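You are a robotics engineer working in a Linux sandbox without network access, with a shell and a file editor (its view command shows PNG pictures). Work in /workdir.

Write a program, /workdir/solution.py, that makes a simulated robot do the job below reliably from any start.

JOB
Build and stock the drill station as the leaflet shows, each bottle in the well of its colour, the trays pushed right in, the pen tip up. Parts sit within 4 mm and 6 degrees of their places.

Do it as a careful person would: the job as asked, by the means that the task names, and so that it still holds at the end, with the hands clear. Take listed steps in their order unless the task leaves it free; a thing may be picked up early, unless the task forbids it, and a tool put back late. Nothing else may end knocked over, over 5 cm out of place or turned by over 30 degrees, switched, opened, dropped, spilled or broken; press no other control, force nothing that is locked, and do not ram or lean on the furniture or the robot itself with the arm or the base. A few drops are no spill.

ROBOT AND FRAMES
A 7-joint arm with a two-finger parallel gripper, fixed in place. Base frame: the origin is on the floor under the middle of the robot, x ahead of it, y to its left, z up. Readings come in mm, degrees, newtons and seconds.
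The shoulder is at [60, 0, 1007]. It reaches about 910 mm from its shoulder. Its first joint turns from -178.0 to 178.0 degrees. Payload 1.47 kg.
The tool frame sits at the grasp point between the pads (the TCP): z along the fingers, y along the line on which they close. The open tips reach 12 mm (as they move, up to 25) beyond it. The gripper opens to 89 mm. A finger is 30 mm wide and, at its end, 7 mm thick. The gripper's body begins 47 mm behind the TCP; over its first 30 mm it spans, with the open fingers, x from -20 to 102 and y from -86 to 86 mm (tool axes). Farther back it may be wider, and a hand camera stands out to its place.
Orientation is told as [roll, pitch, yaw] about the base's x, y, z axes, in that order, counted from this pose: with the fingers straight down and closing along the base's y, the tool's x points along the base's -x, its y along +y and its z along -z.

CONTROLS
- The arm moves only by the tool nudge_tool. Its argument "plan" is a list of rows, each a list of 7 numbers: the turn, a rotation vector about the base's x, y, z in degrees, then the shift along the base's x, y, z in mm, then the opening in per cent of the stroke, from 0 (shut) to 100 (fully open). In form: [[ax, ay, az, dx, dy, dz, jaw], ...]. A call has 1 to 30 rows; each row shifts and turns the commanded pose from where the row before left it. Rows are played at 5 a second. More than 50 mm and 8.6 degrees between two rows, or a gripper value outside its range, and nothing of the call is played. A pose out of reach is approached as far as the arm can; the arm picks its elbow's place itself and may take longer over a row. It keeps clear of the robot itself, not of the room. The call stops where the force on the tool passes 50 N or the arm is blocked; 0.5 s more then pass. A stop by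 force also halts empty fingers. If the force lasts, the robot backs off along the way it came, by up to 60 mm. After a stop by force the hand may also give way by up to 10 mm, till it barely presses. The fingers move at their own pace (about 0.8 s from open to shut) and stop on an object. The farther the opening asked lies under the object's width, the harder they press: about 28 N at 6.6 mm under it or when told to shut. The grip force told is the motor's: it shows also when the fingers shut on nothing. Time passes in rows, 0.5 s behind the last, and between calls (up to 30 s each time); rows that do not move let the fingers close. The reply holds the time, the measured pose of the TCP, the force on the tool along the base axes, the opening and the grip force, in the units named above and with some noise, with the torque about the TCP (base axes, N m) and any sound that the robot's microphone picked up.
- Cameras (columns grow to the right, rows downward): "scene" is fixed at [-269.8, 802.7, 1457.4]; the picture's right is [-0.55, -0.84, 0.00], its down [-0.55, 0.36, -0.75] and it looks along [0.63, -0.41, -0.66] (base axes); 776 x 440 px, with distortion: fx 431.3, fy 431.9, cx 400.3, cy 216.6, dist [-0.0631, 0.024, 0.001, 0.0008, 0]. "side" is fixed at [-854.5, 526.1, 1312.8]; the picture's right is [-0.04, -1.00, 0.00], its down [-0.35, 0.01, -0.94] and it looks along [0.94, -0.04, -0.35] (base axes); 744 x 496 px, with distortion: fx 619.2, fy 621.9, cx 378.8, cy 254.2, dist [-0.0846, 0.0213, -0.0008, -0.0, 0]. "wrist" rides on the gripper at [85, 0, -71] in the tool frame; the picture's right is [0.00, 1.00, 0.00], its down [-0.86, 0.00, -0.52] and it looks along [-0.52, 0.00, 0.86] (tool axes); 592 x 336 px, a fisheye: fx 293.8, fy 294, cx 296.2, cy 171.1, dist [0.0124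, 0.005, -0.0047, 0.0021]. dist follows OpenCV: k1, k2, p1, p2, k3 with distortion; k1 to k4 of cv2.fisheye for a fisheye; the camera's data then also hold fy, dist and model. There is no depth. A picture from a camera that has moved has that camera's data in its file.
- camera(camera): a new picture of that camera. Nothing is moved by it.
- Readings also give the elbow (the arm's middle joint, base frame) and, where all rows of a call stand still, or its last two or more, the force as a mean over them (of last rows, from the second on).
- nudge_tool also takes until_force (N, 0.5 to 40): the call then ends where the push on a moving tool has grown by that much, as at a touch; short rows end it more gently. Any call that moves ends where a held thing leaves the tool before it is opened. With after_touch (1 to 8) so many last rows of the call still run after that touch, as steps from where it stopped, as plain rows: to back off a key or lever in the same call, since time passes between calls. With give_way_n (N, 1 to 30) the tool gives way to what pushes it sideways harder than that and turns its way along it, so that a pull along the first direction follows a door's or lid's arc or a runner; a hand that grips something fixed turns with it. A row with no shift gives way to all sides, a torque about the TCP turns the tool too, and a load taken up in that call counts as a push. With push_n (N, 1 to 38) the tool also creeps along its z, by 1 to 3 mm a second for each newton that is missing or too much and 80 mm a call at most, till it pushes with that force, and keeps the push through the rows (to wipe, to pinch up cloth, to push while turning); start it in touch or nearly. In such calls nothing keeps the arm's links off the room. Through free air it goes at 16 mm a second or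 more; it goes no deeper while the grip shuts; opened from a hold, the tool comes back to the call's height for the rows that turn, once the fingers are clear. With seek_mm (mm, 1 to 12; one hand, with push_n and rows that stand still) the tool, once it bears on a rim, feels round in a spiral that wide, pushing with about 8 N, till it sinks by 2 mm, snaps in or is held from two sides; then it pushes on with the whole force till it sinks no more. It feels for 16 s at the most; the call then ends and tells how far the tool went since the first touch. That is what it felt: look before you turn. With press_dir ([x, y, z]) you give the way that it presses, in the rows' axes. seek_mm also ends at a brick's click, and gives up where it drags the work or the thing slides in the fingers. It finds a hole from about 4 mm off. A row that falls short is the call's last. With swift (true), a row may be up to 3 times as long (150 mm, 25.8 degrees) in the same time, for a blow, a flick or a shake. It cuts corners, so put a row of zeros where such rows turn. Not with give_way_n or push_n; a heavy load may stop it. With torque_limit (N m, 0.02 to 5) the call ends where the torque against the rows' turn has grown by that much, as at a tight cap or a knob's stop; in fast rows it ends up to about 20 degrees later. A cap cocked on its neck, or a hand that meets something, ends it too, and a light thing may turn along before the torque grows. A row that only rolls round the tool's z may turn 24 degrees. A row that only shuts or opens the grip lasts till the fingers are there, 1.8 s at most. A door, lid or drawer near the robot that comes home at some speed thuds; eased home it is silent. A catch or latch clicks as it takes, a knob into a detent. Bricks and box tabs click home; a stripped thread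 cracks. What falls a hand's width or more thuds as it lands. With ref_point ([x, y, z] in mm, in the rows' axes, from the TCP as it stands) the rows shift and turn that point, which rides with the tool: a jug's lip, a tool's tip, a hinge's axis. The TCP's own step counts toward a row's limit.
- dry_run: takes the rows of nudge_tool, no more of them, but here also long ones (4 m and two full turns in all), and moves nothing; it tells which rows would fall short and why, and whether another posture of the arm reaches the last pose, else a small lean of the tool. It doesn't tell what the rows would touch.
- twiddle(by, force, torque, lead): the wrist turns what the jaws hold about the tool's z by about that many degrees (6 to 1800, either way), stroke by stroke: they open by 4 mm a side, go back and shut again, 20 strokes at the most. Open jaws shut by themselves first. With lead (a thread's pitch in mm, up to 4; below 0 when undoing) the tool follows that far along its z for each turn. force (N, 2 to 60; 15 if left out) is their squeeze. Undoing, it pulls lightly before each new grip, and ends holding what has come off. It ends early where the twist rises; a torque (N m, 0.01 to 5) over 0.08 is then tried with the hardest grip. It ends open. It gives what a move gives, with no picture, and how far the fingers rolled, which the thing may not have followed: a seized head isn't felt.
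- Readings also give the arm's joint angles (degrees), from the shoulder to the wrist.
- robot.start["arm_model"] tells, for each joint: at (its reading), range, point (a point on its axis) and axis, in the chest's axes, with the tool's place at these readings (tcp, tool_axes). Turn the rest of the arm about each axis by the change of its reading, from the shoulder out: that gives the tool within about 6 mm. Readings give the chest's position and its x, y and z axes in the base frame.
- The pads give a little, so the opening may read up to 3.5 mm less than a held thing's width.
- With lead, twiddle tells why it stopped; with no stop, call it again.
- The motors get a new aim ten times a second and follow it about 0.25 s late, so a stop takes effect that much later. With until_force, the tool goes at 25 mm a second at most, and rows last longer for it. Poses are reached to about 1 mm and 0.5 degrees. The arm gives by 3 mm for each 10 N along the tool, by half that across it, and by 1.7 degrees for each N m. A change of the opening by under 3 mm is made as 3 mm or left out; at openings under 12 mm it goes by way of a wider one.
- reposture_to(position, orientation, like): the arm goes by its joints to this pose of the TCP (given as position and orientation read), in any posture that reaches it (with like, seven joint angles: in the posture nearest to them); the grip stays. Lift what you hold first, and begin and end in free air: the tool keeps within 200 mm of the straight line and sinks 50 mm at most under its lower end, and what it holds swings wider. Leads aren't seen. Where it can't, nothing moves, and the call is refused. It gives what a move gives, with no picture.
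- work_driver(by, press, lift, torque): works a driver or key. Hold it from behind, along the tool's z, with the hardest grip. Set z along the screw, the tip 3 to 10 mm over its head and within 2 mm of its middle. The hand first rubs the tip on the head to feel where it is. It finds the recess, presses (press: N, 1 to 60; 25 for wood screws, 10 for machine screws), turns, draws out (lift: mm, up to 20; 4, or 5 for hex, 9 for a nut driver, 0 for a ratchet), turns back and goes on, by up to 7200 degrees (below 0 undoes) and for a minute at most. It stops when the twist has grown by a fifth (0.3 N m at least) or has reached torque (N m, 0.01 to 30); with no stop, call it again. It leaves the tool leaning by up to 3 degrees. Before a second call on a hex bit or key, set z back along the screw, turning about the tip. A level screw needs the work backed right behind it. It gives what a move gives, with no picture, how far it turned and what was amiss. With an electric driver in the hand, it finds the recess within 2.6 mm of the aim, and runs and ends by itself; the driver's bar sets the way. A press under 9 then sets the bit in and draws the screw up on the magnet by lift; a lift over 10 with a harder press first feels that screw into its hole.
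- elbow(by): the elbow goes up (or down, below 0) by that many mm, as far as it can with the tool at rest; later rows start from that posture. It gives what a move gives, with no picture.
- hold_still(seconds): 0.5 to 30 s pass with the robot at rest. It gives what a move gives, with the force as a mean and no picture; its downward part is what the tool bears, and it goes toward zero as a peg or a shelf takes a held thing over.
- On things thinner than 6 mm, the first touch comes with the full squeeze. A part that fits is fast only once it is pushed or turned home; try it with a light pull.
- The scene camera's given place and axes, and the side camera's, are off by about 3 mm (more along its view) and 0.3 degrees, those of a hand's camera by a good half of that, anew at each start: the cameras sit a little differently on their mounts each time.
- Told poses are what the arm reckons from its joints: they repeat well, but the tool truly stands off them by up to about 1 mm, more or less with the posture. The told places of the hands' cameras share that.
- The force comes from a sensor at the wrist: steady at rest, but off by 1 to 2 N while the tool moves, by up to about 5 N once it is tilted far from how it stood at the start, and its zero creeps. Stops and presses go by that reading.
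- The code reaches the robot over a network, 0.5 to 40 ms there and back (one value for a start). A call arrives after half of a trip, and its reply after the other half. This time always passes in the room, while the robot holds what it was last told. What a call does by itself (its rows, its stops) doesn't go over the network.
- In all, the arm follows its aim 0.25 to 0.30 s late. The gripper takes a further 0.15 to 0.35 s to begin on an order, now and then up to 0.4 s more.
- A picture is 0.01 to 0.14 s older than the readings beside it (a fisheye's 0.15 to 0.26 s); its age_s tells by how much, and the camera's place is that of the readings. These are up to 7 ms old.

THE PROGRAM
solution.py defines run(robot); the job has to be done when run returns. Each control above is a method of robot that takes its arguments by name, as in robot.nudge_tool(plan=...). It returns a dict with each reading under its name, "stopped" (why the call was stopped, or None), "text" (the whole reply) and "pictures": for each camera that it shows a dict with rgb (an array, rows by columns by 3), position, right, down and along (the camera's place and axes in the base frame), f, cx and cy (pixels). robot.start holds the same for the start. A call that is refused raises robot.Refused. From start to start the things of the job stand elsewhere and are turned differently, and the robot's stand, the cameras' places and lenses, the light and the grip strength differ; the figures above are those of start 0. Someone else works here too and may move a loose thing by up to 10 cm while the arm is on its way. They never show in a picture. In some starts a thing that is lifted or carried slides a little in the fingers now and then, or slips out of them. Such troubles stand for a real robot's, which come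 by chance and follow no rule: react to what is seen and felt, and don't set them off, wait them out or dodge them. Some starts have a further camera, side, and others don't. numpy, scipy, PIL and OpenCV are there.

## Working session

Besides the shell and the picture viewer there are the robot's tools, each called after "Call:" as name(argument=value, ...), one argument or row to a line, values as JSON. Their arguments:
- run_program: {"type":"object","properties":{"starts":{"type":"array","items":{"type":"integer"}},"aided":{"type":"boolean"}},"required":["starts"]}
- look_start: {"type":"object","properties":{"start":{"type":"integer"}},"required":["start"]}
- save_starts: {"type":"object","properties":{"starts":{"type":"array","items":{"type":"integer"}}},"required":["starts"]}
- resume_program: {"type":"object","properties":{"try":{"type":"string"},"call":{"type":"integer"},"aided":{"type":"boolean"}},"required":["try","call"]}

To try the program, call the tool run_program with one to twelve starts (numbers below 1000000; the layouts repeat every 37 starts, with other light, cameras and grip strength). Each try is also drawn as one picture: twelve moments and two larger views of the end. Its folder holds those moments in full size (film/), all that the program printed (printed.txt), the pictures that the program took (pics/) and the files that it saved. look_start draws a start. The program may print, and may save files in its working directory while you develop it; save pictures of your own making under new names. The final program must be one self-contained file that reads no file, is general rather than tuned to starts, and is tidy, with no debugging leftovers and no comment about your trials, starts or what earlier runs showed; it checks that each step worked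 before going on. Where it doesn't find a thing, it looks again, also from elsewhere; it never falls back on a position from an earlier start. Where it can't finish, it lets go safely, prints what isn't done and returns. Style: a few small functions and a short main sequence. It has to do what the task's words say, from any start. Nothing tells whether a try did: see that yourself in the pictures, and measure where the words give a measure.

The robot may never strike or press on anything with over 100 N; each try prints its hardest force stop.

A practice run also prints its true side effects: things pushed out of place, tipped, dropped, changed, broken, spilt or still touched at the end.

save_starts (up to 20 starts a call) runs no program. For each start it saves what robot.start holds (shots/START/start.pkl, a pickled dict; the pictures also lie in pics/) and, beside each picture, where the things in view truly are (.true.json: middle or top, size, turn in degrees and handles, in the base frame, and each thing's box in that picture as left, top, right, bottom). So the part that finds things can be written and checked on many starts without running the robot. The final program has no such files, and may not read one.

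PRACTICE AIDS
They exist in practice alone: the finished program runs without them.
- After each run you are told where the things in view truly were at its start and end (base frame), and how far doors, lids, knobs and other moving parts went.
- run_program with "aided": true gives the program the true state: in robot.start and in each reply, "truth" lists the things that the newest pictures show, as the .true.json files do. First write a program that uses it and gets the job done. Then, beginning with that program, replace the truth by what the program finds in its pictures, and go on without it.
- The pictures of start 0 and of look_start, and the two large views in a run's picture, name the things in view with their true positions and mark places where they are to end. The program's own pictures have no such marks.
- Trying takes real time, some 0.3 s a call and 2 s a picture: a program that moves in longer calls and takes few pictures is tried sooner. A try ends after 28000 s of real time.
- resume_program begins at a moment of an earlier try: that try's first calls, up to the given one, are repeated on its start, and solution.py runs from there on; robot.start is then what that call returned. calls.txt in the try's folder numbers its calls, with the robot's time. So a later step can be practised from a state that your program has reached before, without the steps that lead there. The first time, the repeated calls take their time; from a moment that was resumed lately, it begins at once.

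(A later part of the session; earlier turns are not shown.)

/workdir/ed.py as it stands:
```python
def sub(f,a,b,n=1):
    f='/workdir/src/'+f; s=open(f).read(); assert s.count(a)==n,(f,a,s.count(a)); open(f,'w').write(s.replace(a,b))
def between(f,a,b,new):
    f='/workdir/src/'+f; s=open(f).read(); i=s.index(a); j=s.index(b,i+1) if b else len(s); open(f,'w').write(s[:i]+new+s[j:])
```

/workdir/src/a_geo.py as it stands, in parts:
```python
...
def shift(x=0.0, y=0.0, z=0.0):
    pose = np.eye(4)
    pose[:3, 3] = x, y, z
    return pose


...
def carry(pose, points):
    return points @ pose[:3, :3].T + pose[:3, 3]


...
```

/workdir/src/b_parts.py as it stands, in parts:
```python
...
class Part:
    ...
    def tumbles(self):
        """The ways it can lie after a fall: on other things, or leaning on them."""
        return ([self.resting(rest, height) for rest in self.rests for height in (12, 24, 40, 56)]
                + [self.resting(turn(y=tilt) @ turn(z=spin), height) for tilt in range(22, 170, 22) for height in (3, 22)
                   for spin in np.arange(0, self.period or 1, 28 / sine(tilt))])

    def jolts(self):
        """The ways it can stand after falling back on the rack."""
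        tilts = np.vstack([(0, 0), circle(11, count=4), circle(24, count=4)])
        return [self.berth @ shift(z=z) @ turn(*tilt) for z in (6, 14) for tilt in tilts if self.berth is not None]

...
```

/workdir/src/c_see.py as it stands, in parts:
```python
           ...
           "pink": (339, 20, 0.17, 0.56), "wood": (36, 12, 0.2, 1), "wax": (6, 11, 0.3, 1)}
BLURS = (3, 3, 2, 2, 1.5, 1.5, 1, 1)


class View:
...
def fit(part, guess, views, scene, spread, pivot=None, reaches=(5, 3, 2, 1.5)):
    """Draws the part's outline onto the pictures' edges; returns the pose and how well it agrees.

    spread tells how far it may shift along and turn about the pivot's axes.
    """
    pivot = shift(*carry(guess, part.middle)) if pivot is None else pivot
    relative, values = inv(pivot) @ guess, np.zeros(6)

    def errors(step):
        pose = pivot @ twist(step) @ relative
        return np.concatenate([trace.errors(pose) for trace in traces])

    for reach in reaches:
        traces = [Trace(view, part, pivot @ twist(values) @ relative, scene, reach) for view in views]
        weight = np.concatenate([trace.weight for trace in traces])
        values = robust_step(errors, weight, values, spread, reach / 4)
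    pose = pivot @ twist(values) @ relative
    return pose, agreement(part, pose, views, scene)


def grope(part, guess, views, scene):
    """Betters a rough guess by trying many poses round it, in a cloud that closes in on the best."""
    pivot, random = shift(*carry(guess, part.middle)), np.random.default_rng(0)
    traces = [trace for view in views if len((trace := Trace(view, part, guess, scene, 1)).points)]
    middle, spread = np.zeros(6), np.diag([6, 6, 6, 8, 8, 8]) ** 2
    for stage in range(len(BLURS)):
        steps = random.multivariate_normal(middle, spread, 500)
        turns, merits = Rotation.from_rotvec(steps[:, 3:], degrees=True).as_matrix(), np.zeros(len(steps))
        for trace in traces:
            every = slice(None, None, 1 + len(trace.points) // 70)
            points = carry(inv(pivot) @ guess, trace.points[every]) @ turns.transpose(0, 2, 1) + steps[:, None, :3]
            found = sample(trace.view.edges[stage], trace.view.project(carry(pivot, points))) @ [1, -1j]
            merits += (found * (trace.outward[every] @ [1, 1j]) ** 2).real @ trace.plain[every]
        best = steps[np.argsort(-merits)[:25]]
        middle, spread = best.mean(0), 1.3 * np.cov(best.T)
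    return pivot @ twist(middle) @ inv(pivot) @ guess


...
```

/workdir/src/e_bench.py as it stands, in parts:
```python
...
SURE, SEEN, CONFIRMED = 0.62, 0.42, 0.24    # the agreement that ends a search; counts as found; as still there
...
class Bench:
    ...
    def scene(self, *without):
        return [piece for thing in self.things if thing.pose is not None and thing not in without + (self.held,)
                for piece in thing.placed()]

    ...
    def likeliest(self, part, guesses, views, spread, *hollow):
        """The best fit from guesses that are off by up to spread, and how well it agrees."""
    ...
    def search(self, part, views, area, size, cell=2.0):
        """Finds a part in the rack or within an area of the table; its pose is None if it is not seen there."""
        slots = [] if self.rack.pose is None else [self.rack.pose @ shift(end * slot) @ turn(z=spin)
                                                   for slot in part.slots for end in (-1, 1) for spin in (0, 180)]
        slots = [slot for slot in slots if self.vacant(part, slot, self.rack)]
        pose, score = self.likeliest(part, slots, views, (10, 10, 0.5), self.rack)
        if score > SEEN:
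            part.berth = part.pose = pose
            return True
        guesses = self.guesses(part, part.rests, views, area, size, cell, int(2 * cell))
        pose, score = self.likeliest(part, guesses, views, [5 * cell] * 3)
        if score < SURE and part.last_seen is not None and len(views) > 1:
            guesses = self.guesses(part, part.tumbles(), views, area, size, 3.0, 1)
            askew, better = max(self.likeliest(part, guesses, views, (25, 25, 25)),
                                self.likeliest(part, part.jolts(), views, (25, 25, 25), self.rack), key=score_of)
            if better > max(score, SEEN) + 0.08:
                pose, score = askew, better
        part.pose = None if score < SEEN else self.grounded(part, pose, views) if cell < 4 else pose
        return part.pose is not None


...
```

```bash
cd /workdir; cat src/g_job.py
```

```text
# ---------------------------------------------------------------- handling

TIPPING = 30.0      # a tray that stands out less than this lies safely on its rails
PROBES = np.vstack([(0, 0), circle(1.3, count=6), circle(2.6, count=6)[:, ::-1]])


def take(bench, part, plan):
    """Goes over the part, makes sure of its place, grips it and lifts it."""
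    arm, grip, way = bench.arm, plan.grip, plan.taking
    arm.grip(way.opening)
    bench.travel(way.hover, plan.start)
    for height in (32, 6):
        pose, score = settle(part, part.pose, [bench.snap()], bench.scene(part), (5, 5, 1), 0.15)
        if score < CONFIRMED or norm((carry(pose, part.middle) - carry(part.pose, part.middle))[:2]) > 6:
            part.mirages.append(carry(part.pose, part.middle))
            raise Setback(f"the {part.name} is not where it was")
        part.pose, tool = pose, pose @ grip.tool
        arm.align(shift(z=arm.aim[2, 3] - tool[2, 3]) @ tool)
        if arm.glide(shift(z=height) @ tool, 4, until_force=5):
            raise Fumbled(f"the fingers met something at the {part.name}")
    if arm.glide(tool, 1, until_force=3) and arm.tool[2, 3] - tool[2, 3] > 4:
        raise Fumbled(f"the fingers met something at the {part.name}")
    arm.grip(0)
    if not -4.5 < arm.opening - grip.width < 2:
        raise Fumbled(f"the fingers missed the {part.name}")
    astray = carry(inv(arm.tool), tool[:3, 3]) * (1, 0, 1)
    bench.held, bench.hold = part, shift(*astray) @ inv(grip.tool)
    bench.check(arm.advance(20 * UP, 3))
    bench.check(arm.glide(shift(z=way.rise) @ tool))


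def rake(bench, part):
    """Draws a part that the fingers cannot get round into the open, with their tips behind it or on its top."""
    arm, (way, bite, stroke) = bench.arm, Planner(bench, part).raking()
    bench.travel(way.hover, way.postures[0][1])
    arm.grip(0)
    arm.align(way.hover)
    if not arm.glide(shift(z=10) @ way.tool, 5, until_force=4) and arm.advance(-26 * UP, 1, until_force=3):
        arm.advance(-bite * UP)
        arm.advance(stroke, 3, until_force=10)
    arm.advance(way.rise * UP, 10)
    part.lose(carry(part.pose, part.middle) + stroke)


def regauge(bench, view):
    """Measures how the part sits in the fingers; it may have slid or swivelled between the pads."""
    arm, part, scene = bench.arm, bench.held, bench.scene()
    tips, expected = arm.tool @ shift(z=tip_reach(arm.opening) - 6), arm.tool @ bench.hold

    def tried(slide):
        pose, score = fit(part, tips @ slide @ inv(tips) @ expected, [view], scene, (3, 1, 3, 0.5, 4, 1.5), tips)
        offset, rotation = difference(tips, pose @ inv(expected) @ tips)
        doubt = norm(offset) / 50 + norm(rotation) / 200
        return pose, score - doubt - (0.3 * overspill(part, pose, view) if hollow else 0)

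    hollow = any(mark.window for mark in part.marks)    # the edge of its floor is easily taken for its rim
    pose, merit = tried(np.eye(4))
    if merit < 0.7:
        slides = [turn(y=sign * swivel) for swivel in (3.5, 7, 10, 14, 22) for sign in (-1, 1)]
        slides += [shift(x, 0, z) for radius in (5, 10) for x, z in circle(radius, count=8)]
        pose, _ = max((pose, max(merit + (0.03 if hollow else 0.1), 0.3)), *map(tried, slides), key=score_of)
    if agreement(part, pose, [view], scene) > CONFIRMED:
        bench.hold = inv(arm.tool) @ pose


def line_up(bench, plan):
    """Takes a picture of the held part and the base; raises if the plan no longer fits them."""
    view, middle = bench.snap(), bench.base.pose[:3, 3]
    bench.check_load()
    regauge(bench, view)
    if not track_base(bench, [view]) and plan.seat.final:
        track_base(bench, bench.look(middle, 330) + bench.look(middle, 330, 30, 35), lost=True)
        raise Setback("the base is not where it was")
    offset, rotation = difference(plan.grip.tool, inv(bench.hold))
    if norm(offset) > 4.5 or norm(rotation) > 4:
        raise Setback(f"the {bench.held.name} has shifted in the fingers")


class Lane:
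    """The hand's last straight way, on which it brings a part into its seat."""

    def __init__(self, bench, plan):
        self.arm, self.seat, self.axes = bench.arm, plan.seat, bench.base.pose[:3, :3]
        self.home, self.out = bench.base.pose @ plan.goal @ inv(bench.hold), self.axes @ plan.seat.way_out

    def at(self, distance, aside=(0, 0)):
        return shift(*self.axes @ (self.seat.short_by(distance) + (*aside, 0))) @ self.home

    def to_go(self):
        return (self.arm.tool[:3, 3] - self.home[:3, 3]) @ self.out

    def press(self, distance, stride, force):
        """Goes on from where the hand is till so much is left to go; tells whether a touch stopped it."""
        return self.arm.advance((distance - self.to_go()) * self.out, stride, until_force=force)

    def enter(self):
        """Goes to the lane's mouth: over it first, then down."""
        mouth = self.at(self.seat.depth + 8)
        return (self.arm.glide(shift(z=self.arm.aim[2, 3] - mouth[2, 3]) @ mouth)
                or self.arm.glide(mouth, 5, until_force=6))

    def lower_in(self):
        """Lowers the part into its hole; where it bears on the rim, tries again a little to each side."""
        arm, depth = self.arm, self.seat.depth
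        for aside in PROBES:
            arm.align(self.at(depth + 3, aside))
            if not (self.press(depth - 4.5, 0.7, 3) and self.press(depth - 4.5, 0.7, 3)):
                if self.press(-3, 1, 5) and self.to_go() > 2.5:
                    self.press(-3, 1, 8)
                return self.to_go() < depth / 2
            if arm.opening < 2.5:
                break
        return False

    def slide_in(self):
        """Slides the part most of the way in over its rails, and lowers it onto them."""
        arm, depth = self.arm, self.seat.depth
        for aside in (0, -1, 1, -2, 2):
            arm.align(self.at(depth + 4, (aside, 0)))
            if not (self.press(depth - 10, 1, 3) and self.press(depth - 10, 1, 3)) or arm.opening < 2.5:
                break
        for stride, force in ((4, 3), (2, 5)):
            if 15 < self.to_go() < depth - 6:
                self.press(10, stride, force)
        if self.to_go() < TIPPING:
            arm.advance(-(self.seat.ride + 2) * UP, 0.5, until_force=2)
        return self.to_go() < TIPPING

    def push_home(self, solids):
        """Pushes the part right in, to where these solids are, with the shut fingers on its handle's end."""
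        flush = next(gap for gap in np.arange(0, 120, 0.5) if clearance(hand_at(self.at(gap), 0), solids) > 0)
        self.arm.glide(self.at(flush + min(self.to_go(), TIPPING) + 12), 8)
        self.arm.grip(0)
        self.arm.align(self.arm.aim)
        for _ in range(2):
            if self.to_go() > flush + 1:
                self.press(flush, 1.5, 4)

    def leave(self, rise):
        self.arm.advance(25 * self.out, 8)
        self.arm.advance(self.out * (60, 60, 0) + max(rise - 25 * self.out[2], 0) * UP)


def deliver(bench, plan):
    """Carries the held part to the plan's seat, puts it in and lets go."""
    arm, part, seat = bench.arm, bench.held, plan.seat
    bench.travel(plan.placing.hover, plan.end)
    line_up(bench, plan)
    bench.check(Lane(bench, plan).enter())
    if seat.depth:
        line_up(bench, plan)
    lane = Lane(bench, plan)
    if not seat.depth:
        lane.press(-12, 1, 3)
    elif not (lane.slide_in() if seat.ride else lane.lower_in()):
        bench.check_load()
        arm.advance((seat.depth + 8 - lane.to_go()) * lane.out, 5)
        raise Setback(f"the {part.name} does not go in")
    bench.check_load()
    part.pose, bench.held = arm.tool @ bench.hold, None
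    arm.grip(plan.placing.opening)
    if seat.ride:
        part.pose = bench.base.pose @ plan.goal
        lane.push_home(part.placed())
    lane.leave(plan.placing.rise)


def push_again(bench, part, plan):
    """Comes back to a tray that still stands out."""
    lane = Lane(bench, plan)
    bench.arm.grip(0)
    bench.travel(plan.placing.hover, plan.end)
    bench.check(lane.enter())
    lane.push_home(part.placed(bench.base.pose @ plan.goal))
    lane.leave(plan.placing.rise)


def misfit(bench, part, seat, views):
    """How far the views show the part off its seat, 1 being the tolerance; None if they do not show it there."""
    goal = min((bench.base.pose @ pose for pose in alike(part, seat.pose)), key=lambda pose: norm(pose - part.pose))
    guesses = [goal] + [shift(*bench.base.pose[:3, :3] @ seat.way_out * short) @ goal for short in (6, 12)]
    pose, score = best_fit(part, guesses, views, bench.scene(part), (3, 3, 2, 2, 2, 3), 0.7 if seat.ride else 0.5)
    if score < (SEEN + CONFIRMED) / 2:
        return None
    part.pose = pose
    return max(norm(carry(pose, part.middle) - carry(goal, part.middle)) / 4, norm(difference(goal, pose)[1]) / 6)


def confirm(bench, part, seat):
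    """Like misfit, by a look from where the hand is and, if that leaves a doubt, from elsewhere."""
    views, off = [], None
    for how in (None, (230, 0, 40), (230, 120, 25), (230, -120, 25)):
        if off is None or off > 0.8:
            views = (views[1:] + bench.look(carry(part.pose, part.middle), *how)) if how else [bench.snap()]
            track_base(bench, views)
            off = misfit(bench, part, seat, views)
    return off


def recover(bench, part):
    """After a setback, brings the hand into free air; a part that it does not hold has to be looked for."""
    arm = bench.arm
    if bench.held and arm.opening < 2.5:
        bench.held = None
        part.lose(arm.tool[:3, 3])
    elif not bench.held and part.pose is not None:
        part.lose()
    if not bench.held:
        arm.grip(max(arm.jaw, arm.opening + 10))
    arm.advance(max(bench.table[2, 3] + 190 - arm.tool[2, 3], 0) * UP, 10)


def seated(bench, part, plan):
    """Checks a part that was just put in; one that is off its seat or found elsewhere has to be taken again."""
    bench.fitted.append(part)
    off, put = confirm(bench, part, plan.seat), part.pose
    if plan.seat.ride and off is not None and off > 0.8:
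        push_again(bench, part, plan)
        off = confirm(bench, part, plan.seat)
        if off is not None and off > 1.3:
            print(f"the {part.name} may not be right in")
            return True
    if off is None and not find_again(bench, part.lose()):
        print(f"the {part.name} went in, but cannot be seen there")
        part.pose, off = put, 0
    if off is None or off > 1.3:
        bench.fitted.remove(part)
    return part in bench.fitted


def assemble(bench, part, seat):
    """Brings one part into its seat, trying again after a setback; tells whether it is there."""
    fumbles = retries = 0
    for _ in range(20):
        try:
            if bench.held:
                retries += 1
                plan = Planner(bench, part).onward(bench.hold, [plan.seat] if retries < 4 else [])
            elif part.pose is None and not find_again(bench, part):
                return False
            elif fumbles < 2 and (plan := Planner(bench, part).move(seat)):
                retries = 0
                take(bench, part, plan)
            else:
                fumbles = 0
                rake(bench, part)
                continue
            deliver(bench, plan)
            if not plan.seat.final:
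                part.lose()
            elif seated(bench, part, plan):
                return True
        except Setback as setback:
            print(setback)
            if part in bench.fitted:
                return True
            fumbles += isinstance(setback, Fumbled)
            recover(bench, part)
    return False


def put_down(bench):
    """Lets go of what the hand still holds: at a free place, or else straight below."""
    try:
        deliver(bench, Planner(bench, bench.held).onward(bench.hold, []))
    except Setback:
        bench.arm.advance(-400 * UP, 10, until_force=4)
        bench.arm.grip(bench.arm.opening + 15)
        bench.arm.advance(100 * UP)


def leaflet_steps():
    """The parts with their seats, in the leaflet's order."""
    steps = [(bottle_part(colour), Seat(shift(*well, -WELL_DEPTH), WELL_DEPTH)) for colour, well in WELLS.items()]
    steps += [(side_part("left side"), Seat(shift(-SIDE_X, TOWER_Y), TAB)),
              (side_part("right side"), Seat(shift(SIDE_X, TOWER_Y) @ turn(z=180), TAB)),
              (back_part(), Seat(shift(0, BACK_Y), TAB)),
              (roof_part(), Seat(shift(0, TOWER_Y, TOWER_HEIGHT), 8))]
    steps += [(tray_part(colour), Seat(shift(0, BACK_Y - 3, top), 98, (0, -1, 0), 3))
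              for colour, top in RAIL_TOPS.items()]
    return steps + [(pen_part(), Seat(shift(*PEN_HOLE, -2.5), TAB)),
                    (pot_part(), Seat(shift(0, TOWER_Y, TOWER_HEIGHT + 8), 12))]


def build(bench, steps):
    for part, seat in steps:
        if not assemble(bench, part, seat):
            raise Setback(f"giving up at the {part.name}")
    bench.arm.advance(60 * UP)


def run(robot):
    bench, steps = Bench(robot), leaflet_steps()
    parts = [part for part, _ in steps]
    try:
        survey(bench, parts)
        build(bench, steps)
    except Setback as setback:
        print(setback)
        if bench.held:
            put_down(bench)
    print("not done:", ", ".join(part.name for part in parts if part not in bench.fitted) or "nothing")
```

```bash
cd /workdir; cat src/z_debug.py; cat t53.py; cat t54.py; cat t43.py; cat dev.py; cat lg.sh
```

```text
# ================= development hooks
import pickle, sys, traceback
_L = open("log.txt", "w"); _S = []; _B = [None]; _T = [0.0]
def log(*a):
    _L.write("%6.1f " % _T[0] + " ".join(str(x) for x in a) + "\n"); _L.flush()
def r1(v, n=1): return np.round(np.asarray(v, float), n).tolist()
def loc(P):
    b = _B[0].base.pose
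    return r1((inv(b) @ P)[:3, 3]) if b is not None else r1(P[:3, 3])
_note = Arm.note
def note(self, reply, aim=None):
    _T[0] = reply["time_s"]; self.reply = reply; self.force = reply["force"]
    t = reply["text"]
    for line in t.split("\n"):
        if any(k in line.lower() for k in ("sound", "heard", "thud", "click", "seek", "short", "left the")): log("   TEXT", line[:250])
    return _note(self, reply, aim)
Arm.note = note
def _wrap_move(name):
    f = getattr(Arm, name)
    def g(self, *a, **k):
        before = self.tool
        r = f(self, *a, **k)
        tool = a[0] if name == "glide" else (a[1] if len(a) > 1 else None)
        e = difference(inv(_B[0].base.pose) @ tool, inv(_B[0].base.pose) @ self.tool) if tool is not None else ([], [])
        log("  ", name, loc(self.tool), "err", r1(e[0]), r1(e[1]), "F", r1(self.force), "w", self.opening,
            "J" + str(r1(self.joints, 0)) + (" dJ %.0f" % abs(self.joints - a[0]).max()) if name == "swing" else "J%d,%d" % (self.joints[4], self.joints[6]), k.get("until_force", ""), (r or "").replace("stopped in row", "STOP")[:60].split(": the force on the tool changed")[0])
        return r
    setattr(Arm, name, g)
_wrap_move("glide"); _wrap_move("swing")
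_grip = Arm.grip
def grip(self, o):
    _grip(self, o); log("   grip", round(o, 1), "->", self.opening, self.reply["grasp_force"], "F", r1(self.force))
Arm.grip = grip
_init = Bench.__init__
def init(self, robot):
    _init(self, robot); _B[0] = self
    pickle.dump({k: robot.start[k] for k in ("arm_model", "chest position")}, open("start.pkl", "wb"))
Bench.__init__ = init
_snap = Bench.snap
def snap(self):
    v = _snap(self); v.n = len(_S)
    _S.append(dict(tool=self.arm.tool, opening=self.arm.opening, mount=self.mount, balance=self.balance, held=self.held and self.held.name, hold=self.hold,
                   poses={t.name: t.pose for t in self.things}, cam={k: x for k, x in v.lens.items() if k != "rgb"}, fits=[], why=sys._getframe(1).f_code.co_name))
    pickle.dump(_S, open("states.pkl", "wb"))
    return v
Bench.snap = snap
_fit = fit
def fit(part, guess, views, *a, **k):
    pose, score = _fit(part, guess, views, *a, **k)
    who = sys._getframe(1).f_code.co_name
    if who == "best_fit": who = sys._getframe(2).f_code.co_name
    if who not in ("search", "settle", "grounded", "calibrate", "<listcomp>", "<genexpr>", "<lambda>") and hasattr(views[0], "n"):
        b = _B[0].base.pose; d = difference(inv(b) @ guess @ shift(*part.middle), inv(b) @ pose @ shift(*part.middle))
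        if who != "tried" or sys._getframe(2).f_code.co_name == "regauge" and (not _S[views[-1].n]["fits"] or score > max(f[3] for f in _S[views[-1].n]["fits"]) + .03): log(" fit", who, part.name, "pic", views[-1].n, "score %.2f" % score, "d", r1(d[0]), r1(d[1]))
        _S[views[-1].n]["fits"].append((part.name, guess, pose, score))
    return pose, score
_settle = settle
def settle(part, guess, views, *a, **k):
    pose, score = _settle(part, guess, views, *a, **k)
    if sys._getframe(1).f_code.co_name == "take":
        b = _B[0].base.pose; d = difference(inv(b) @ guess @ shift(*part.middle), inv(b) @ pose @ shift(*part.middle))
        log(" fit take", part.name, "pic", views[-1].n, "score %.2f" % score, "d", r1(d[0]), r1(d[1]))
        _S[views[-1].n]["fits"].append((part.name, guess, pose, score))
    return pose, score
_search = Bench.search
def search(self, part, views, *a, **k):
    r = _search(self, part, views, *a, **k)
    log(" search", part.name, len(views), r and (loc(part.pose), "yaw %.0f tilt %.1f score %.2f" % (np.degrees(np.arctan2(*(inv(self.base.pose) @ part.pose)[1::-1, 1])) - 90,
        angle(part.pose[:3, 2], np.array([0, 0, 1.])), agreement(part, part.pose, views, self.scene(part)))))
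    return r
Bench.search = search
_move = Planner.move
def move(self, seat):
    p = _move(self, seat); part = self.part
    if p: log("PLAN", part.name, "" if p.seat is seat else "PARK" + str(r1(p.goal[:3, 3], 0)) + "up%.1f" % p.goal[2, 2], "lean %.0f/%.0f cost %.1f w %.1f" % (lean(p.taking.tool), lean(p.placing.tool), p.cost, p.grip.width), r1(p.start, 0), r1(p.end, 0))
    else: log("PLAN none", part.name)
    return p
Planner.move = move
_onward = Planner.onward
def onward(self, hold, seats):
    p = _onward(self, hold, seats)
    log("ONWARD", "final" if p.seat.final else "PARK", r1(p.goal[:3, 3]), "lean %.0f" % lean(p.placing.tool))
    return p
Planner.onward = onward
_raking = Planner.raking
def raking(self):
    r = _raking(self); log("RAKE", self.part.name, loc(r[0].tool), r[1], r1(self.station[:3, :3].T @ r[2])); return r
Planner.raking = raking
_misfit = misfit
def misfit(bench, part, seat, views):
    r = _misfit(bench, part, seat, views); log("MISFIT", part.name, r and round(r, 2), loc(part.pose)); return r
for _n in ("lower_in", "slide_in"):
    def _g(self, f=getattr(Lane, _n), n=_n):
        t = _T[0]; r = f(self); log("INSERT", n, r, "to go %.1f" % self.to_go(), "took %.0f" % (_T[0] - t)); return r
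    setattr(Lane, _n, _g)
_sb = Setback.__init__
def sb(self, *a):
    _sb(self, *a); log("SETBACK", *a)
Setback.__init__ = sb
_run = run
def run(robot):
    try:
        _run(robot)
    except Exception:
        log(traceback.format_exc()); print(traceback.format_exc()[-600:])
    b = _B[0]
    for t in b.things:
        if t.pose is not None: log("END", t.name, loc(t.pose))
    log("BASE", r1(b.base.pose[:3, 3]))
    pickle.dump(_S, open("states.pkl", "wb"))
from dev import *
import time
def loc(b,P): return (inv(b.base.pose)@P)[:3,3].round(1), round(angle(P[:3,2],UP),1)
def redo(run,pics,name,near,size=150):
    R=Run(run); b,N,S=rebuild(R,pics[-1]); p=N[name]; V=[R.view(i) for i in pics]
    for i in range(pics[0]):
        if p.slots and R.S[i]['poses'].get(name) is not None: p.berth=R.S[i]['poses'][name]; break
    p.pose=None; p.last_seen=carry(b.base.pose,np.array(near,float)); t=time.time()
    area=shift(*p.last_seen[:2]-b.table[:2,3])@b.table
    r=b.search(p,V,area,(size,min(size,320)))
    print(run,name,r,r and (loc(b,p.pose),round(agreement(p,p.pose,V,b.scene(p)),2)),'%.0fs'%(time.time()-t),flush=True)
    return b,p,S[name],V
if __name__=='__main__':
    b,p,seat,V=redo('022_start11',[57,58,59],'left side',(210,40,0))
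    if p.pose is not None:
        pl=Planner(b,p).move(seat); print(pl and (pl.cost,lean(pl.taking.tool),pl.seat is seat))
        cv2.imwrite('a.png',np.hstack([overlay(v,[(p,p.pose)],2,b.scene(p),40)[:330,:330] if 0 else cv2.resize(overlay(v,[(p,p.pose)],2,b.scene(p),40),(400,400)) for v in V])[...,::-1])
    redo('022_start16',[17,18,19],'red bottle',(30,-135,0))
    redo('022_start16',[12,13,14],'red bottle',(30,-135,0))
    R=Run('022_start6'); b,N,S=rebuild(R,97); print(misfit(b,N['pink tray'],S['pink tray'],[R.view(97)]),loc(b,N['pink tray'].pose))
from t53 import *
R=Run('022_start11'); b,N,S=rebuild(R,59); p=N['left side']; V=[R.view(i) for i in (57,58,59)]
p.berth=R.S[56]['poses']['left side']; p.last_seen=p.berth[:3,3]; sc=b.scene(p); best=(None,0)
for g in p.jolts():
    t=time.time(); P=grope(p,g,V,sc); t=time.time()-t; P2,s2=fit(p,P,V,sc,(5,5,5,6,6,6),reaches=(3,2,1.5))
    f=lambda P:np.r_[(inv(p.berth)@P)[:3,3],difference(np.eye(4),inv(p.berth)@P)[1]].round(0)
    print(f(g),'%.2fs'%t,'%.2f'%s2,f(P2),b.vacant(p,P2,b.rack),round(b.credit(p,P2,V),2)); best=max(best,(P2,s2),key=score_of)
cv2.imwrite('a.png',np.hstack([cv2.resize(overlay(v,[(p,best[0])],3,sc,40),(400,400)) for v in V])[...,::-1])
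from dev import *
import time
for s in (4,28):
    R=Run(f'021_start{s}')
    I=[k for k,st in enumerate(R.S) if k>20 and st['poses']['pen'] is None]
    bench,N,seats=rebuild(R,I[0]); p=N['pen']; p.pose=pickle.load(open(f'pen{s}.pkl','rb')); p.berth=R.S[I[0]-1]['poses']['pen']
    for leg in range(9):
        t=time.time(); pl=Planner(bench,p).move(seats['pen'])
        if pl is None:
            w,bite,st=Planner(bench,p).raking(); print(s,"rake",bite,round(lean(w.tool)),(inv(bench.base.pose)@p.pose@shift(z=44))[:3,3].round(),(bench.base.pose[:3,:3].T@st).round(),'%.0fs'%(time.time()-t)); p.pose=shift(*st/(2 if bite>0 else 1))@p.pose; continue
        print(s,pl.seat.final,pl.goal[:3,2:].T.round(1).tolist(),'lean %.0f/%.0f cost %.0f w %.1f'%(lean(pl.taking.tool),lean(pl.placing.tool),pl.cost,pl.grip.width),'%.0fs'%(time.time()-t))
        p.pose=bench.base.pose@pl.goal
        if pl.seat.final: break
import glob,pickle,json,sys
src=''.join(open(f).read() for f in sorted(glob.glob('/workdir/src/[a-y]_*.py')))
exec(compile(src,'core','exec'),globals())
from util import save,sheet,truth,load
def overlay(view,items,sc=2,scene=(),crop=None):
    im=cv2.resize(view.lens['rgb'],None,fx=sc,fy=sc,interpolation=cv2.INTER_CUBIC); U=[]
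    for part,pose in items:
        t=Trace(view,part,pose,[s for s in scene if s[0] not in part.solids],1.5)
        if len(t.pixels)==0: continue
        for (u,v),s in zip((t.pixels+.5)*sc-.5,t.support()):
            cv2.circle(im,(int(round(u)),int(round(v))),1,(0,255,255) if s>.5 else (255,0,255),-1); U.append((u,v))
    if crop and U:
        U=np.array(U); a=np.maximum(U.min(0)-crop,0).astype(int); b=(U.max(0)+crop).astype(int); im=im[a[1]:b[1],a[0]:b[0]]
    return im
def yaw(P): return np.degrees(np.arctan2(P[1,0],P[0,0]))
def wview(c,w=89):
    told=shift(*c['position']); told[:3,:3]=np.transpose([c[a] for a in ('right','down','along')])
    M=shift(85,0,-71); M[:3,:3]=np.transpose([[0,1,0],[-.856,0,-.517],[-.517,0,.856]])
    return View(c,hand_at(told@inv(M),w)[:6])
def dataset(s):
    S=pickle.load(open(f'/workdir/runs/006_start{s}/shots.pkl','rb')); V=[wview(c) for _,c,_ in S]
    b=[t for t in truth(s) if t['name']=='station base'][0]
    base=base_part(); base.pose=shift(*b['centre'][:2],762)@turn(z=b['yaw'])
    m,bal=calibrate(base,[V[i] for i in (0,1,2,5)])
    for v in V: v.correct(m,bal)
    return base,V
class Run:
    def __init__(s,d):
        s.d=glob.glob(f'/workdir/runs/{d}')[0]; s.S=pickle.load(open(s.d+'/states.pkl','rb'))
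        s.files=sorted(glob.glob(s.d+'/pics/*_wrist.png'),key=lambda f:int(f.split('/')[-1].split('_')[0]))
        s.files=s.files[len(s.files)-len(s.S):]
        s.parts={p.name:p for p in [p for p,_ in leaflet_steps()]+[base_part(),rack_part(),leaflet_part()]}
    def view(s,i):
        st=s.S[i]; c=dict(st['cam']); c['rgb']=cv2.imread(s.files[i])[...,::-1].copy()
        v=View(c,hand_at(st['tool'],st['opening'])[:6]); k=s.S[max(i,min(5,len(s.S)-1))]; v.correct(k['mount'],k['balance']); return v
    def scene(s,i,*without):
        st=s.S[i]; return [x for n,P in st['poses'].items() if P is not None and n not in without and n!=st['held'] for x in s.parts[n].placed(P)]
    def show(s,i,sc=2,crop=None,only=None):
        st=s.S[i]; return overlay(s.view(i),[(s.parts[n],P) for n,g,P,x in st['fits'] if not only or only in n],sc,s.scene(i,*[f[0] for f in st['fits']]),crop)
class _R:
    def __init__(s,k): s.start=load(k)
def rebuild(R,i):
    "a Bench as it stood at picture i of a run"
    import re
    bench=Bench(_R(int(re.search(r'start(\d+)',R.d)[1])%37)); st=R.S[i]; steps=leaflet_steps(); N={p.name:p for p,_ in steps}
    N.update(base=bench.base,rack=bench.rack,leaflet=leaflet_part())
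    for n,P in st['poses'].items(): N[n].pose=P
    bench.things=[N[n] for n in st['poses']]; bench.mount,bench.balance=st['mount'],st['balance']
    return bench,N,{p.name:s for p,s in steps}
#!/bin/bash
# lg.sh run from to
awk -v a=$2 -v b=$3 '$1+0>=a && $1+0<=b && $1 ~ /^[0-9.]+$/ && $2!="END"' runs/$1/log.txt | sed -E 's/, /,/g; s/\.0([],])/\1/g; s/ +/ /g' | cut -c1-${4:-170}
```

```bash
cd /workdir; cat t41.py; cat t8.py; cat t46.py; cat t37.py; cat build.py
```

```text
from dev import *
import time
ims=[]
for s in (4,28):
    R=Run(f'021_start{s}')
    I=[k for k,st in enumerate(R.S) if k>20 and st['poses']['pen'] is None]
    bench,N,seats=rebuild(R,I[0]); p=N['pen']; near=R.S[I[0]]['tool'][:3,3]; 
    near=carry(bench.base.pose,np.array([150,60,0] if s==4 else [197,70,0.])); p.last_seen=near
    area = shift(*near[:2] - bench.table[:2, 3]) @ bench.table
    for size,n in ((150,2),(220,4),(420,8)):
        t=time.time(); V=[R.view(i) for i in I[:n]]
        r=bench.search(p,V,area,(size,min(size,280)))
        print(s,size,r,'%.0fs'%(time.time()-t),r and ((inv(bench.base.pose)@p.pose)[:3,2:].T.round(2).tolist(),agreement(p,p.pose,V,bench.scene(p))))
        if r: break
    if r:
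        ims.append(np.hstack([overlay(R.view(i),[(p,p.pose)],1,bench.scene(p)) for i in I[:3]]))
        pickle.dump(p.pose,open(f'pen{s}.pkl','wb')); print([(t.name,round(clearance(p.placed(),t.placed()),1)) for t in bench.things if t.pose is not None and clearance(p.placed(),t.placed())<10], (inv(bench.base.pose)@N['leaflet'].pose)[:3,3])
cv2.imwrite('a.png',np.vstack(ims)[...,::-1])
from dev import *
import time
class R: 
    def __init__(s,k): s.start=load(k)
LF=pickle.load(open('leaflets.pkl','rb'))
def world(s):
    bench=Bench(R(s)); steps=leaflet_steps(); T=truth(s); N={p.name:p for p,_ in steps}
    b=[t for t in T if t['name']=='station base'][0]; bench.base.pose=shift(*b['centre'][:2],762)@turn(z=b['yaw'])
    sides=sorted([t for t in T if 'side' in t['name']],key=lambda t:norm(np.array(t['centre'])-b['centre']))
    for n,t in zip(('left side','right side'),sides): N[n].pose=shift(*t['centre'][:2],762)@turn(z=t['yaw'])@shift(-3)
    rack=rack_part(); rack.pose=N['left side'].pose@shift(90); N['back'].pose=rack.pose@shift(40); N['pen'].pose=rack.pose@shift(100)
    for t in T:
        w=t['name'].split(); c=t['centre']
        if w[-1]=='tray': N[w[0]+' tray'].pose=shift(*c[:2],746)@turn(z=t['yaw'])@shift(0,60)
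        if w[-1]=='roof': N['roof'].pose=shift(*c[:2],746)@turn(z=t['yaw'])
        if w[-1]=='bottle':
            p=N[w[0]+' bottle']
            if c[2]>762: p.pose=shift(*c[:2],746)
            else:
                out=np.sign((inv(bench.base.pose)@np.r_[c,1])[0]); p.pose=shift(*c)@turn(z=b['yaw']+(0 if out>0 else 180))@turn(y=90)@shift(z=-25.4)
    L=leaflet_part(); L.pose=LF[s] if s not in(2,34) else None
    bench.things+=[p for p,_ in steps]+[rack,L]
    return bench,steps
if __name__=='__main__':
  ONLY=[a for a in sys.argv[1:] if not a.isdigit()]
  for s in [int(a) for a in sys.argv[1:] if a.isdigit()]:
    bench,steps=world(s); t0=time.time(); out=[]
    for p,seat in steps:
        if p.pose is not None and (len(ONLY)==0 or any(o in p.name for o in ONLY)):
            for leg in range(3):
                try:
                    pl=Planner(bench,p).move(seat)
                    r1=bench.route(pl.start); bench.arm.joints=pl.start; bench.held=p; bench.hold=inv(pl.grip.tool); bench.arm.opening=pl.grip.width
                    r2=bench.route(pl.end); bench.arm.joints=pl.end; bench.held=None
                except Setback as e: out.append(f'!!{p.name}:{e}'); bench.held=None; break
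                if pl.cost>5 or pl.seat is not seat or len(r1)>3 or len(r2)>3: out.append('%s%s %d/%d c%.0f%s%s'%(p.name.replace(' bottle','').replace(' tray','T').replace(' side',''),'' if pl.seat is seat else '[PARK]',lean(pl.taking.tool),lean(pl.placing.tool),pl.cost,('F' if abs(pl.start[4])>100 else '')+('f' if abs(pl.end[4])>100 else '')+('H' if 'tray' in p.name and pl.grip.tool[1,0]<0 else ''),'' if len(r1)+len(r2)==2 else ' v%d%d'%(len(r1),len(r2))))
                if ONLY: out.append(str(pl.end.round().astype(int).tolist()))
                p.pose=bench.base.pose@pl.goal
                if pl.seat is seat: break
        p.pose=bench.base.pose@seat.pose
    print(s,'%.0fs'%(time.time()-t0),' | '.join(out),flush=True)
from dev import *
# all in-hand tray pictures: regauge from the nominal hold
class A: pass
def cases(pat,what):
  for d in sorted(glob.glob('runs/'+pat)):
    if not glob.glob(d+'/states.pkl'): continue
    R=Run(d[5:]); nominal=None
    for i,st in enumerate(R.S):
        if st['held'] is None: nominal=None
        elif what in st['held'] and st['why']=='line_up':
            if nominal is None: nominal=st['hold']
            yield R,i,st,nominal
def redo(R,i,hold):
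    st=R.S[i]; b=A(); b.arm=A(); b.arm.tool=st['tool']; b.arm.opening=st['opening']; b.held=R.parts[st['held']]; b.hold=hold; sc=R.scene(i); b.scene=lambda:sc
    v=R.view(i); regauge(b,v); return b.hold,agreement(b.held,st['tool']@b.hold,[v],sc)
if __name__=='__main__':
  D=[]
  for R,i,st,nominal in cases(sys.argv[1],sys.argv[2]):
    h,s=redo(R,i,nominal); d=inv(nominal)@h; o,r=difference(np.eye(4),d)
    D.append(np.r_[o,r,s])
    if norm(o)>3.5 or s<.6: print(R.d[-11:],i,st['held'],'%.2f'%s,o.round(1),r.round(1),flush=True)
  D=np.array(D); print(len(D),'median',np.median(D,0).round(2),'p10',np.percentile(D,10,0).round(2),'p90',np.percentile(D,90,0).round(2))
import glob,re,sys,numpy as np
rows=[]
for d in sorted(glob.glob('runs/'+sys.argv[1])):
    tg=None; out=[]
    for l in open(d+'/log.txt'):
        m=re.search(r'INSERT slide_in (\w+) to go (\S+)',l)
        if m: tg=float(m[2])
        m=re.search(r'MISFIT (\w+) tray (\S+) \[(.*)\]',l)
        if m and m[2]!='None' and tg is not None:
            p=eval(m[3]); out.append('%s arm %.1f seen %.1f x %.1f'%(m[1][0],42-tg,p[1],p[0])); rows.append((42-tg,p[1])); tg=None
    print(d[5:],' | '.join(out))
r=np.array(rows); print((r[:,1]-r[:,0]).mean(),(r[:,1]-r[:,0]).std(), r[:,1].min(), r[:,1].max())
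import glob,sys
fs=sorted(glob.glob('/workdir/src/[a-y]_*.py'))+(['/workdir/src/z_debug.py'] if 'dev' in sys.argv else [])+[a for a in sys.argv[1:] if a.endswith('.py')]
s=''.join(open(f).read() for f in fs).rstrip()+'\n'
open('/workdir/solution.py','w').write(s); compile(s,'s','exec'); print(len(s.splitlines()),'lines')
```

```bash
cd /workdir; python - <<'E'
from ed import *
between('e_bench.py','            guesses = self.guesses(part, part.tumbles()','            if better > max(score, SEEN)','''            rough = chain(self.guesses(part, part.tumbles(), views, area, size, 3.0, 1), part.jolts())
            guesses = [grope(part, guess, views, self.scene(part)) for guess in rough for _ in range(2)]
            askew, better = self.likeliest(part, guesses, views, (5, 5, 5), self.rack)
''')
sub('c_see.py','''    pivot, random = shift(*carry(guess, part.middle)), np.random.default_rng(0)
''','''    pivot = shift(*carry(guess, part.middle))
''')
sub('c_see.py','steps = random.multi','steps = CHANCE.multi')
sub('c_see.py','BLURS = (3, 3, 2, 2, 1.5, 1.5, 1, 1)\n','BLURS = (3, 3, 2, 2, 1.5, 1.5, 1, 1)\nCHANCE = np.random.default_rng(0)\n')
E
cat ed.py; sed -n '/def search(self, part/,/return part.pose is not None/p' src/e_bench.py; (python t53.py > o1.txt 2>&1 &  python t41.py > o2.txt 2>&1; wait); cat o1.txt o2.txt
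```

```text
def sub(f,a,b,n=1):
    f='/workdir/src/'+f; s=open(f).read(); assert s.count(a)==n,(f,a,s.count(a)); open(f,'w').write(s.replace(a,b))
def between(f,a,b,new):
    f='/workdir/src/'+f; s=open(f).read(); i=s.index(a); j=s.index(b,i+1) if b else len(s); open(f,'w').write(s[:i]+new+s[j:])
    def search(self, part, views, area, size, cell=2.0):
        """Finds a part in the rack or within an area of the table; its pose is None if it is not seen there."""
        slots = [] if self.rack.pose is None else [self.rack.pose @ shift(end * slot) @ turn(z=spin)
                                                   for slot in part.slots for end in (-1, 1) for spin in (0, 180)]
        slots = [slot for slot in slots if self.vacant(part, slot, self.rack)]
        pose, score = self.likeliest(part, slots, views, (10, 10, 0.5), self.rack)
        if score > SEEN:
            part.berth = part.pose = pose
            return True
        guesses = self.guesses(part, part.rests, views, area, size, cell, int(2 * cell))
        pose, score = self.likeliest(part, guesses, views, [5 * cell] * 3)
        if score < SURE and part.last_seen is not None and len(views) > 1:
            rough = chain(self.guesses(part, part.tumbles(), views, area, size, 3.0, 1), part.jolts())
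            guesses = [grope(part, guess, views, self.scene(part)) for guess in rough for _ in range(2)]
            askew, better = self.likeliest(part, guesses, views, (5, 5, 5), self.rack)
            if better > max(score, SEEN) + 0.08:
                pose, score = askew, better
        part.pose = None if score < SEEN else self.grounded(part, pose, views) if cell < 4 else pose
        return part.pose is not None
022_start11 left side True ((array([210.5,  41.3,   8.6]), np.float64(14.4)), np.float64(0.56)) 84s
(np.float64(6.290291934362258), np.float64(15.601122644617657), True)
022_start16 red bottle False False 8s
022_start16 red bottle True ((array([  29.8, -159.4,   -7.7]), np.float64(90.0)), np.float64(0.52)) 8s
2.1028451175835983 (array([-1. , 33.7, 31.1]), np.float64(0.1))
4 150 False 8s False
4 220 True 2s ([[-1.0, 0.02, -0.0], [-20.76, 233.43, -15.4]], np.float64(0.6439957094737011))
[('leaflet', np.float64(6.8)), ('pen', np.float64(-4.4))] [ -5.4785244  246.91904509 -12.88085766]
28 150 True 8s ([[-0.95, -0.06, -0.31], [177.17, 78.13, 8.92]], np.float64(0.7457216391792825))
[('base', np.float64(2.5)), ('rack', np.float64(5.1)), ('pen', np.float64(-4.4))] [-52.97811097 239.41923164 -11.93037423]
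```

```bash
cd /workdir; grep -E "PLAN|SETBACK|ONWARD|search|TEXT|RAKE" runs/022_start16/log.txt | sed -n 19,50p | cut -c1-200; (python t46.py '022_*' tray > o1.txt 2>&1 & python t8.py 0 3 16 28 > o2.txt 2>&1; wait); cat o1.txt o2.txt
```

```text
  44.0  search pink bottle 9 ([-396.4, 12.2, -16.0], 'yaw -180 tilt 0.0 score 0.53')
  44.0  search wax pot 9 ([230.8, -158.1, -16.0], 'yaw -180 tilt 0.0 score 0.69')
  44.0  search pen 9 ([398.5, 47.0, -0.0], 'yaw -181 tilt 0.0 score 0.65')
  44.0 PLAN red bottle PARK[30.0, -160.0, -8.0]up0.0 lean 0/0 cost 4.3 w 28.6 [57.0, 23.0, 0.0, 106.0, 0.0, 51.0, -32.0] [-9.0, -24.0, 0.0, 160.0, 0.0, 44.0, -13.0]
 119.4  search red bottle 3 ([29.8, -159.4, -7.7], 'yaw 90 tilt 90.0 score 0.53')
 119.4 PLAN red bottle  lean 45/45 cost 13.6 w 28.6 [58.0, 40.0, -70.0, 118.0, 19.0, 94.0, 147.0] [17.0, 38.0, -0.0, 80.0, -2.0, 107.0, -2.0]
 140.7    TEXT heard: thud, thud, thud
 141.5 SETBACK the red bottle is not where it was
 159.3  search red bottle 3 ([-121.0, -1.3, -11.0], 'yaw -25 tilt 22.0 score 0.75')
 174.3  search red bottle 3 False
 184.5  search red bottle 5 ([-136.4, 0.8, -17.0], 'yaw 2 tilt 22.0 score 0.28')
 184.5 PLAN red bottle  lean 8/15 cost 3.3 w 28.6 [11.0, -1.0, 1.0, 131.0, 10.0, 53.0, -76.0] [16.0, 9.0, -0.0, 117.0, -1.0, 69.0, -3.0]
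 200.6 SETBACK the red bottle is not where it was
 212.7  search red bottle 3 False
 222.9  search red bottle 5 ([-138.2, 1.9, -17.0], 'yaw 1 tilt 22.0 score 0.26')
 222.9 PLAN red bottle  lean 8/15 cost 3.3 w 28.6 [11.0, -0.0, 1.0, 131.0, 10.0, 53.0, -75.0] [16.0, 9.0, -0.0, 117.0, -1.0, 69.0, -3.0]
 240.2 SETBACK the red bottle is not where it was
 252.9  search red bottle 3 False
 263.3  search red bottle 5 ([-138.4, 2.3, -17.0], 'yaw 1 tilt 22.0 score 0.26')
 263.3 PLAN red bottle  lean 8/15 cost 3.3 w 28.6 [11.0, -0.0, 1.0, 131.0, 10.0, 53.0, -75.0] [16.0, 9.0, -0.0, 117.0, -1.0, 69.0, -3.0]
 281.2 SETBACK the red bottle is not where it was
 293.8  search red bottle 3 False
 304.3  search red bottle 5 ([-119.0, -15.0, -17.0], 'yaw -268 tilt 22.0 score 0.31')
 304.3 PLAN red bottle  lean 7/15 cost 3.3 w 28.6 [15.0, 2.0, 0.0, 128.0, 1.0, 58.0, 8.0] [7.0, 2.0, 1.0, 128.0, 16.0, 58.0, -125.0]
 319.3 SETBACK the red bottle is not where it was
 333.1  search red bottle 3 False
 344.4  search red bottle 5 ([-137.0, 1.3, -17.0], 'yaw -0 tilt 22.0 score 0.26')
 344.4 PLAN red bottle  lean 8/15 cost 3.3 w 28.6 [11.0, -1.0, 1.0, 132.0, 10.0, 52.0, -74.0] [16.0, 9.0, -0.0, 117.0, -1.0, 69.0, -3.0]
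 362.8 SETBACK the red bottle is not where it was
 374.2  search red bottle 3 False
 385.2  search red bottle 5 ([-138.4, 2.4, -17.0], 'yaw 0 tilt 22.0 score 0.27')
 385.2 PLAN red bottle  lean 8/15 cost 3.3 w 28.6 [11.0, -0.0, 1.0, 131.0, 10.0, 52.0, -74.0] [16.0, 9.0, -0.0, 117.0, -1.0, 69.0, -3.0]
/022_start0 78 blue tray 0.56 [-0.4  0.6  0.4] [-0.  -0.   0.1]
022_start28 144 yellow tray 0.60 [ 0.3 -0.6 -6.1] [-3.3 -0.   0.1]
022_start28 145 yellow tray 0.63 [-0.3 -0.8 -7.4] [-4.1  0.  -0. ]
022_start28 146 yellow tray 0.63 [ -0.3  -2.6 -16.1] [-8.2  0.  -0.1]
022_start28 147 yellow tray 0.52 [-0.2 -1.3 -8.4] [-4.2  0.  -0. ]
022_start28 148 yellow tray 0.75 [-0.1 -1.1 -7.1] [-3.9  0.  -0.1]
022_start28 149 yellow tray 0.74 [-0.  -0.6 -7.2] [-3.8 -0.1  0.1]
022_start28 157 yellow tray 0.67 [-0.2 -1.3 -8.7] [-4.3  0.  -0.1]
022_start28 161 teal tray 0.51 [-0.1  1.2  0.7] [-0.6  0.  -0.1]
022_start28 162 teal tray 0.75 [-0.3 -1.7  3.2] [-0.4  0.  -0.1]
/022_start3 86 blue tray 0.71 [-0.2  3.7  1.7] [ 1.5 -0.   0. ]
/022_start3 87 blue tray 0.59 [0.  0.5 0.9] [ 0.2  0.  -0. ]
/022_start3 90 blue tray 0.73 [ 0.5 -2.6  3.3] [ 0.1  0.  -0. ]
/022_start3 97 blue tray 0.57 [-0.2  0.2 -2. ] [-1.1  0.  -0. ]
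/022_start3 98 blue tray 0.57 [-0.1  0.4 -0. ] [-0.6 -0.   0. ]
/022_start4 106 yellow tray 0.60 [-0.7  4.6 -4.2] [-0.7  0.1  0.1]
/022_start4 107 yellow tray 0.63 [-0.6  4.3 -5. ] [-0.9  0.1  0.1]
/022_start6 87 blue tray 0.57 [ 0.2 -0.1  1. ] [ 0.4 -0.   0. ]
/022_start6 88 blue tray 0.52 [0.1 0.9 3.6] [ 1.7  0.  -0. ]
/022_start6 92 pink tray 0.52 [-0.2 -0.1  3.1] [ 1.2  0.  -0. ]
/022_start6 93 pink tray 0.58 [ 0.3 -0.  -5. ] [-2.7 -0.   0. ]
/022_start6 94 pink tray 0.53 [-0.2 -0.6 -0.7] [-0.6  0.  -0. ]
/022_start6 95 pink tray 0.57 [-0.  -0.9 -5.1] [-3.  0. -0.]
/022_start6 100 yellow tray 0.57 [-0.1  0.6  0.9] [ 0.  0. -0.]
/022_start8 96 teal tray 0.96 [-0.  -0.2 -3.6] [-2.1 -0.   0.2]
/022_start8 97 teal tray 0.98 [-0.1 -0.6 -3.7] [-2.2 -0.1  0.2]
101 median [ 0.03  0.06  0.92  0.13 -0.01  0.02  0.73] p10 [-0.29 -0.61 -4.15 -2.08 -0.06 -0.08  0.57] p90 [0.53 0.82 2.16 0.97 0.03 0.23 0.98]
0 39s yellow 30/30 c8 v12 | blue[PARK] 15/0 c11 v33 | blue 45/45 c14f v21 | right 10/10 c7 v12 | back 20/20 c13 v12 | blueT 15/15 c10H v21 | pinkT 15/15 c7 v12 | yellowT 15/15 c8 | tealT 15/15 c8 v12 | pen 15/15 c6
3 63s orange[PARK] 0/0 c1 v21 | orange 35/55 c13 | yellow 30/30 c11 v22 | blue[PARK] 15/0 c8 v33 | blue 45/45 c13 v23 | right 10/10 c7 v12 | back 10/10 c11 v12 | blueT 15/15 c10H v21 | pinkT 15/15 c7 | yellowT 25/25 c16 | tealT 15/15 c7 v12
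16 109s red[PARK] 0/0 c6 v21 | red 45/45 c17F v25 | orange[PARK] 0/0 c4 v21 | orange 45/45 c16 v33 | yellow[PARK] 0/0 c7 | yellow 45/45 c16 v33 | blueT 15/15 c15fH v12 | pinkT 15/15 c14FfH | yellowT 15/15 c14f v32 | tealT 15/15 c14fH v22
28 76s red[PARK] 0/0 c4 | red 35/55 c15 v14 | orange[PARK] 0/0 c3 v21 | orange 35/55 c15 v14 | blueT 15/15 c13FfH v21 | pinkT 15/15 c11 v32 | yellowT[PARK] 0/0 c2H v13 | yellowT 15/15 c10H v13 | tealT 15/15 c12H | pen 0/0 c5
```

```bash
cd /workdir; python build.py dev && rm -rf src_023 && cp -r src src_023 && python -m pyflakes solution.py 2>/dev/null | head
```

```text
1729 lines
```

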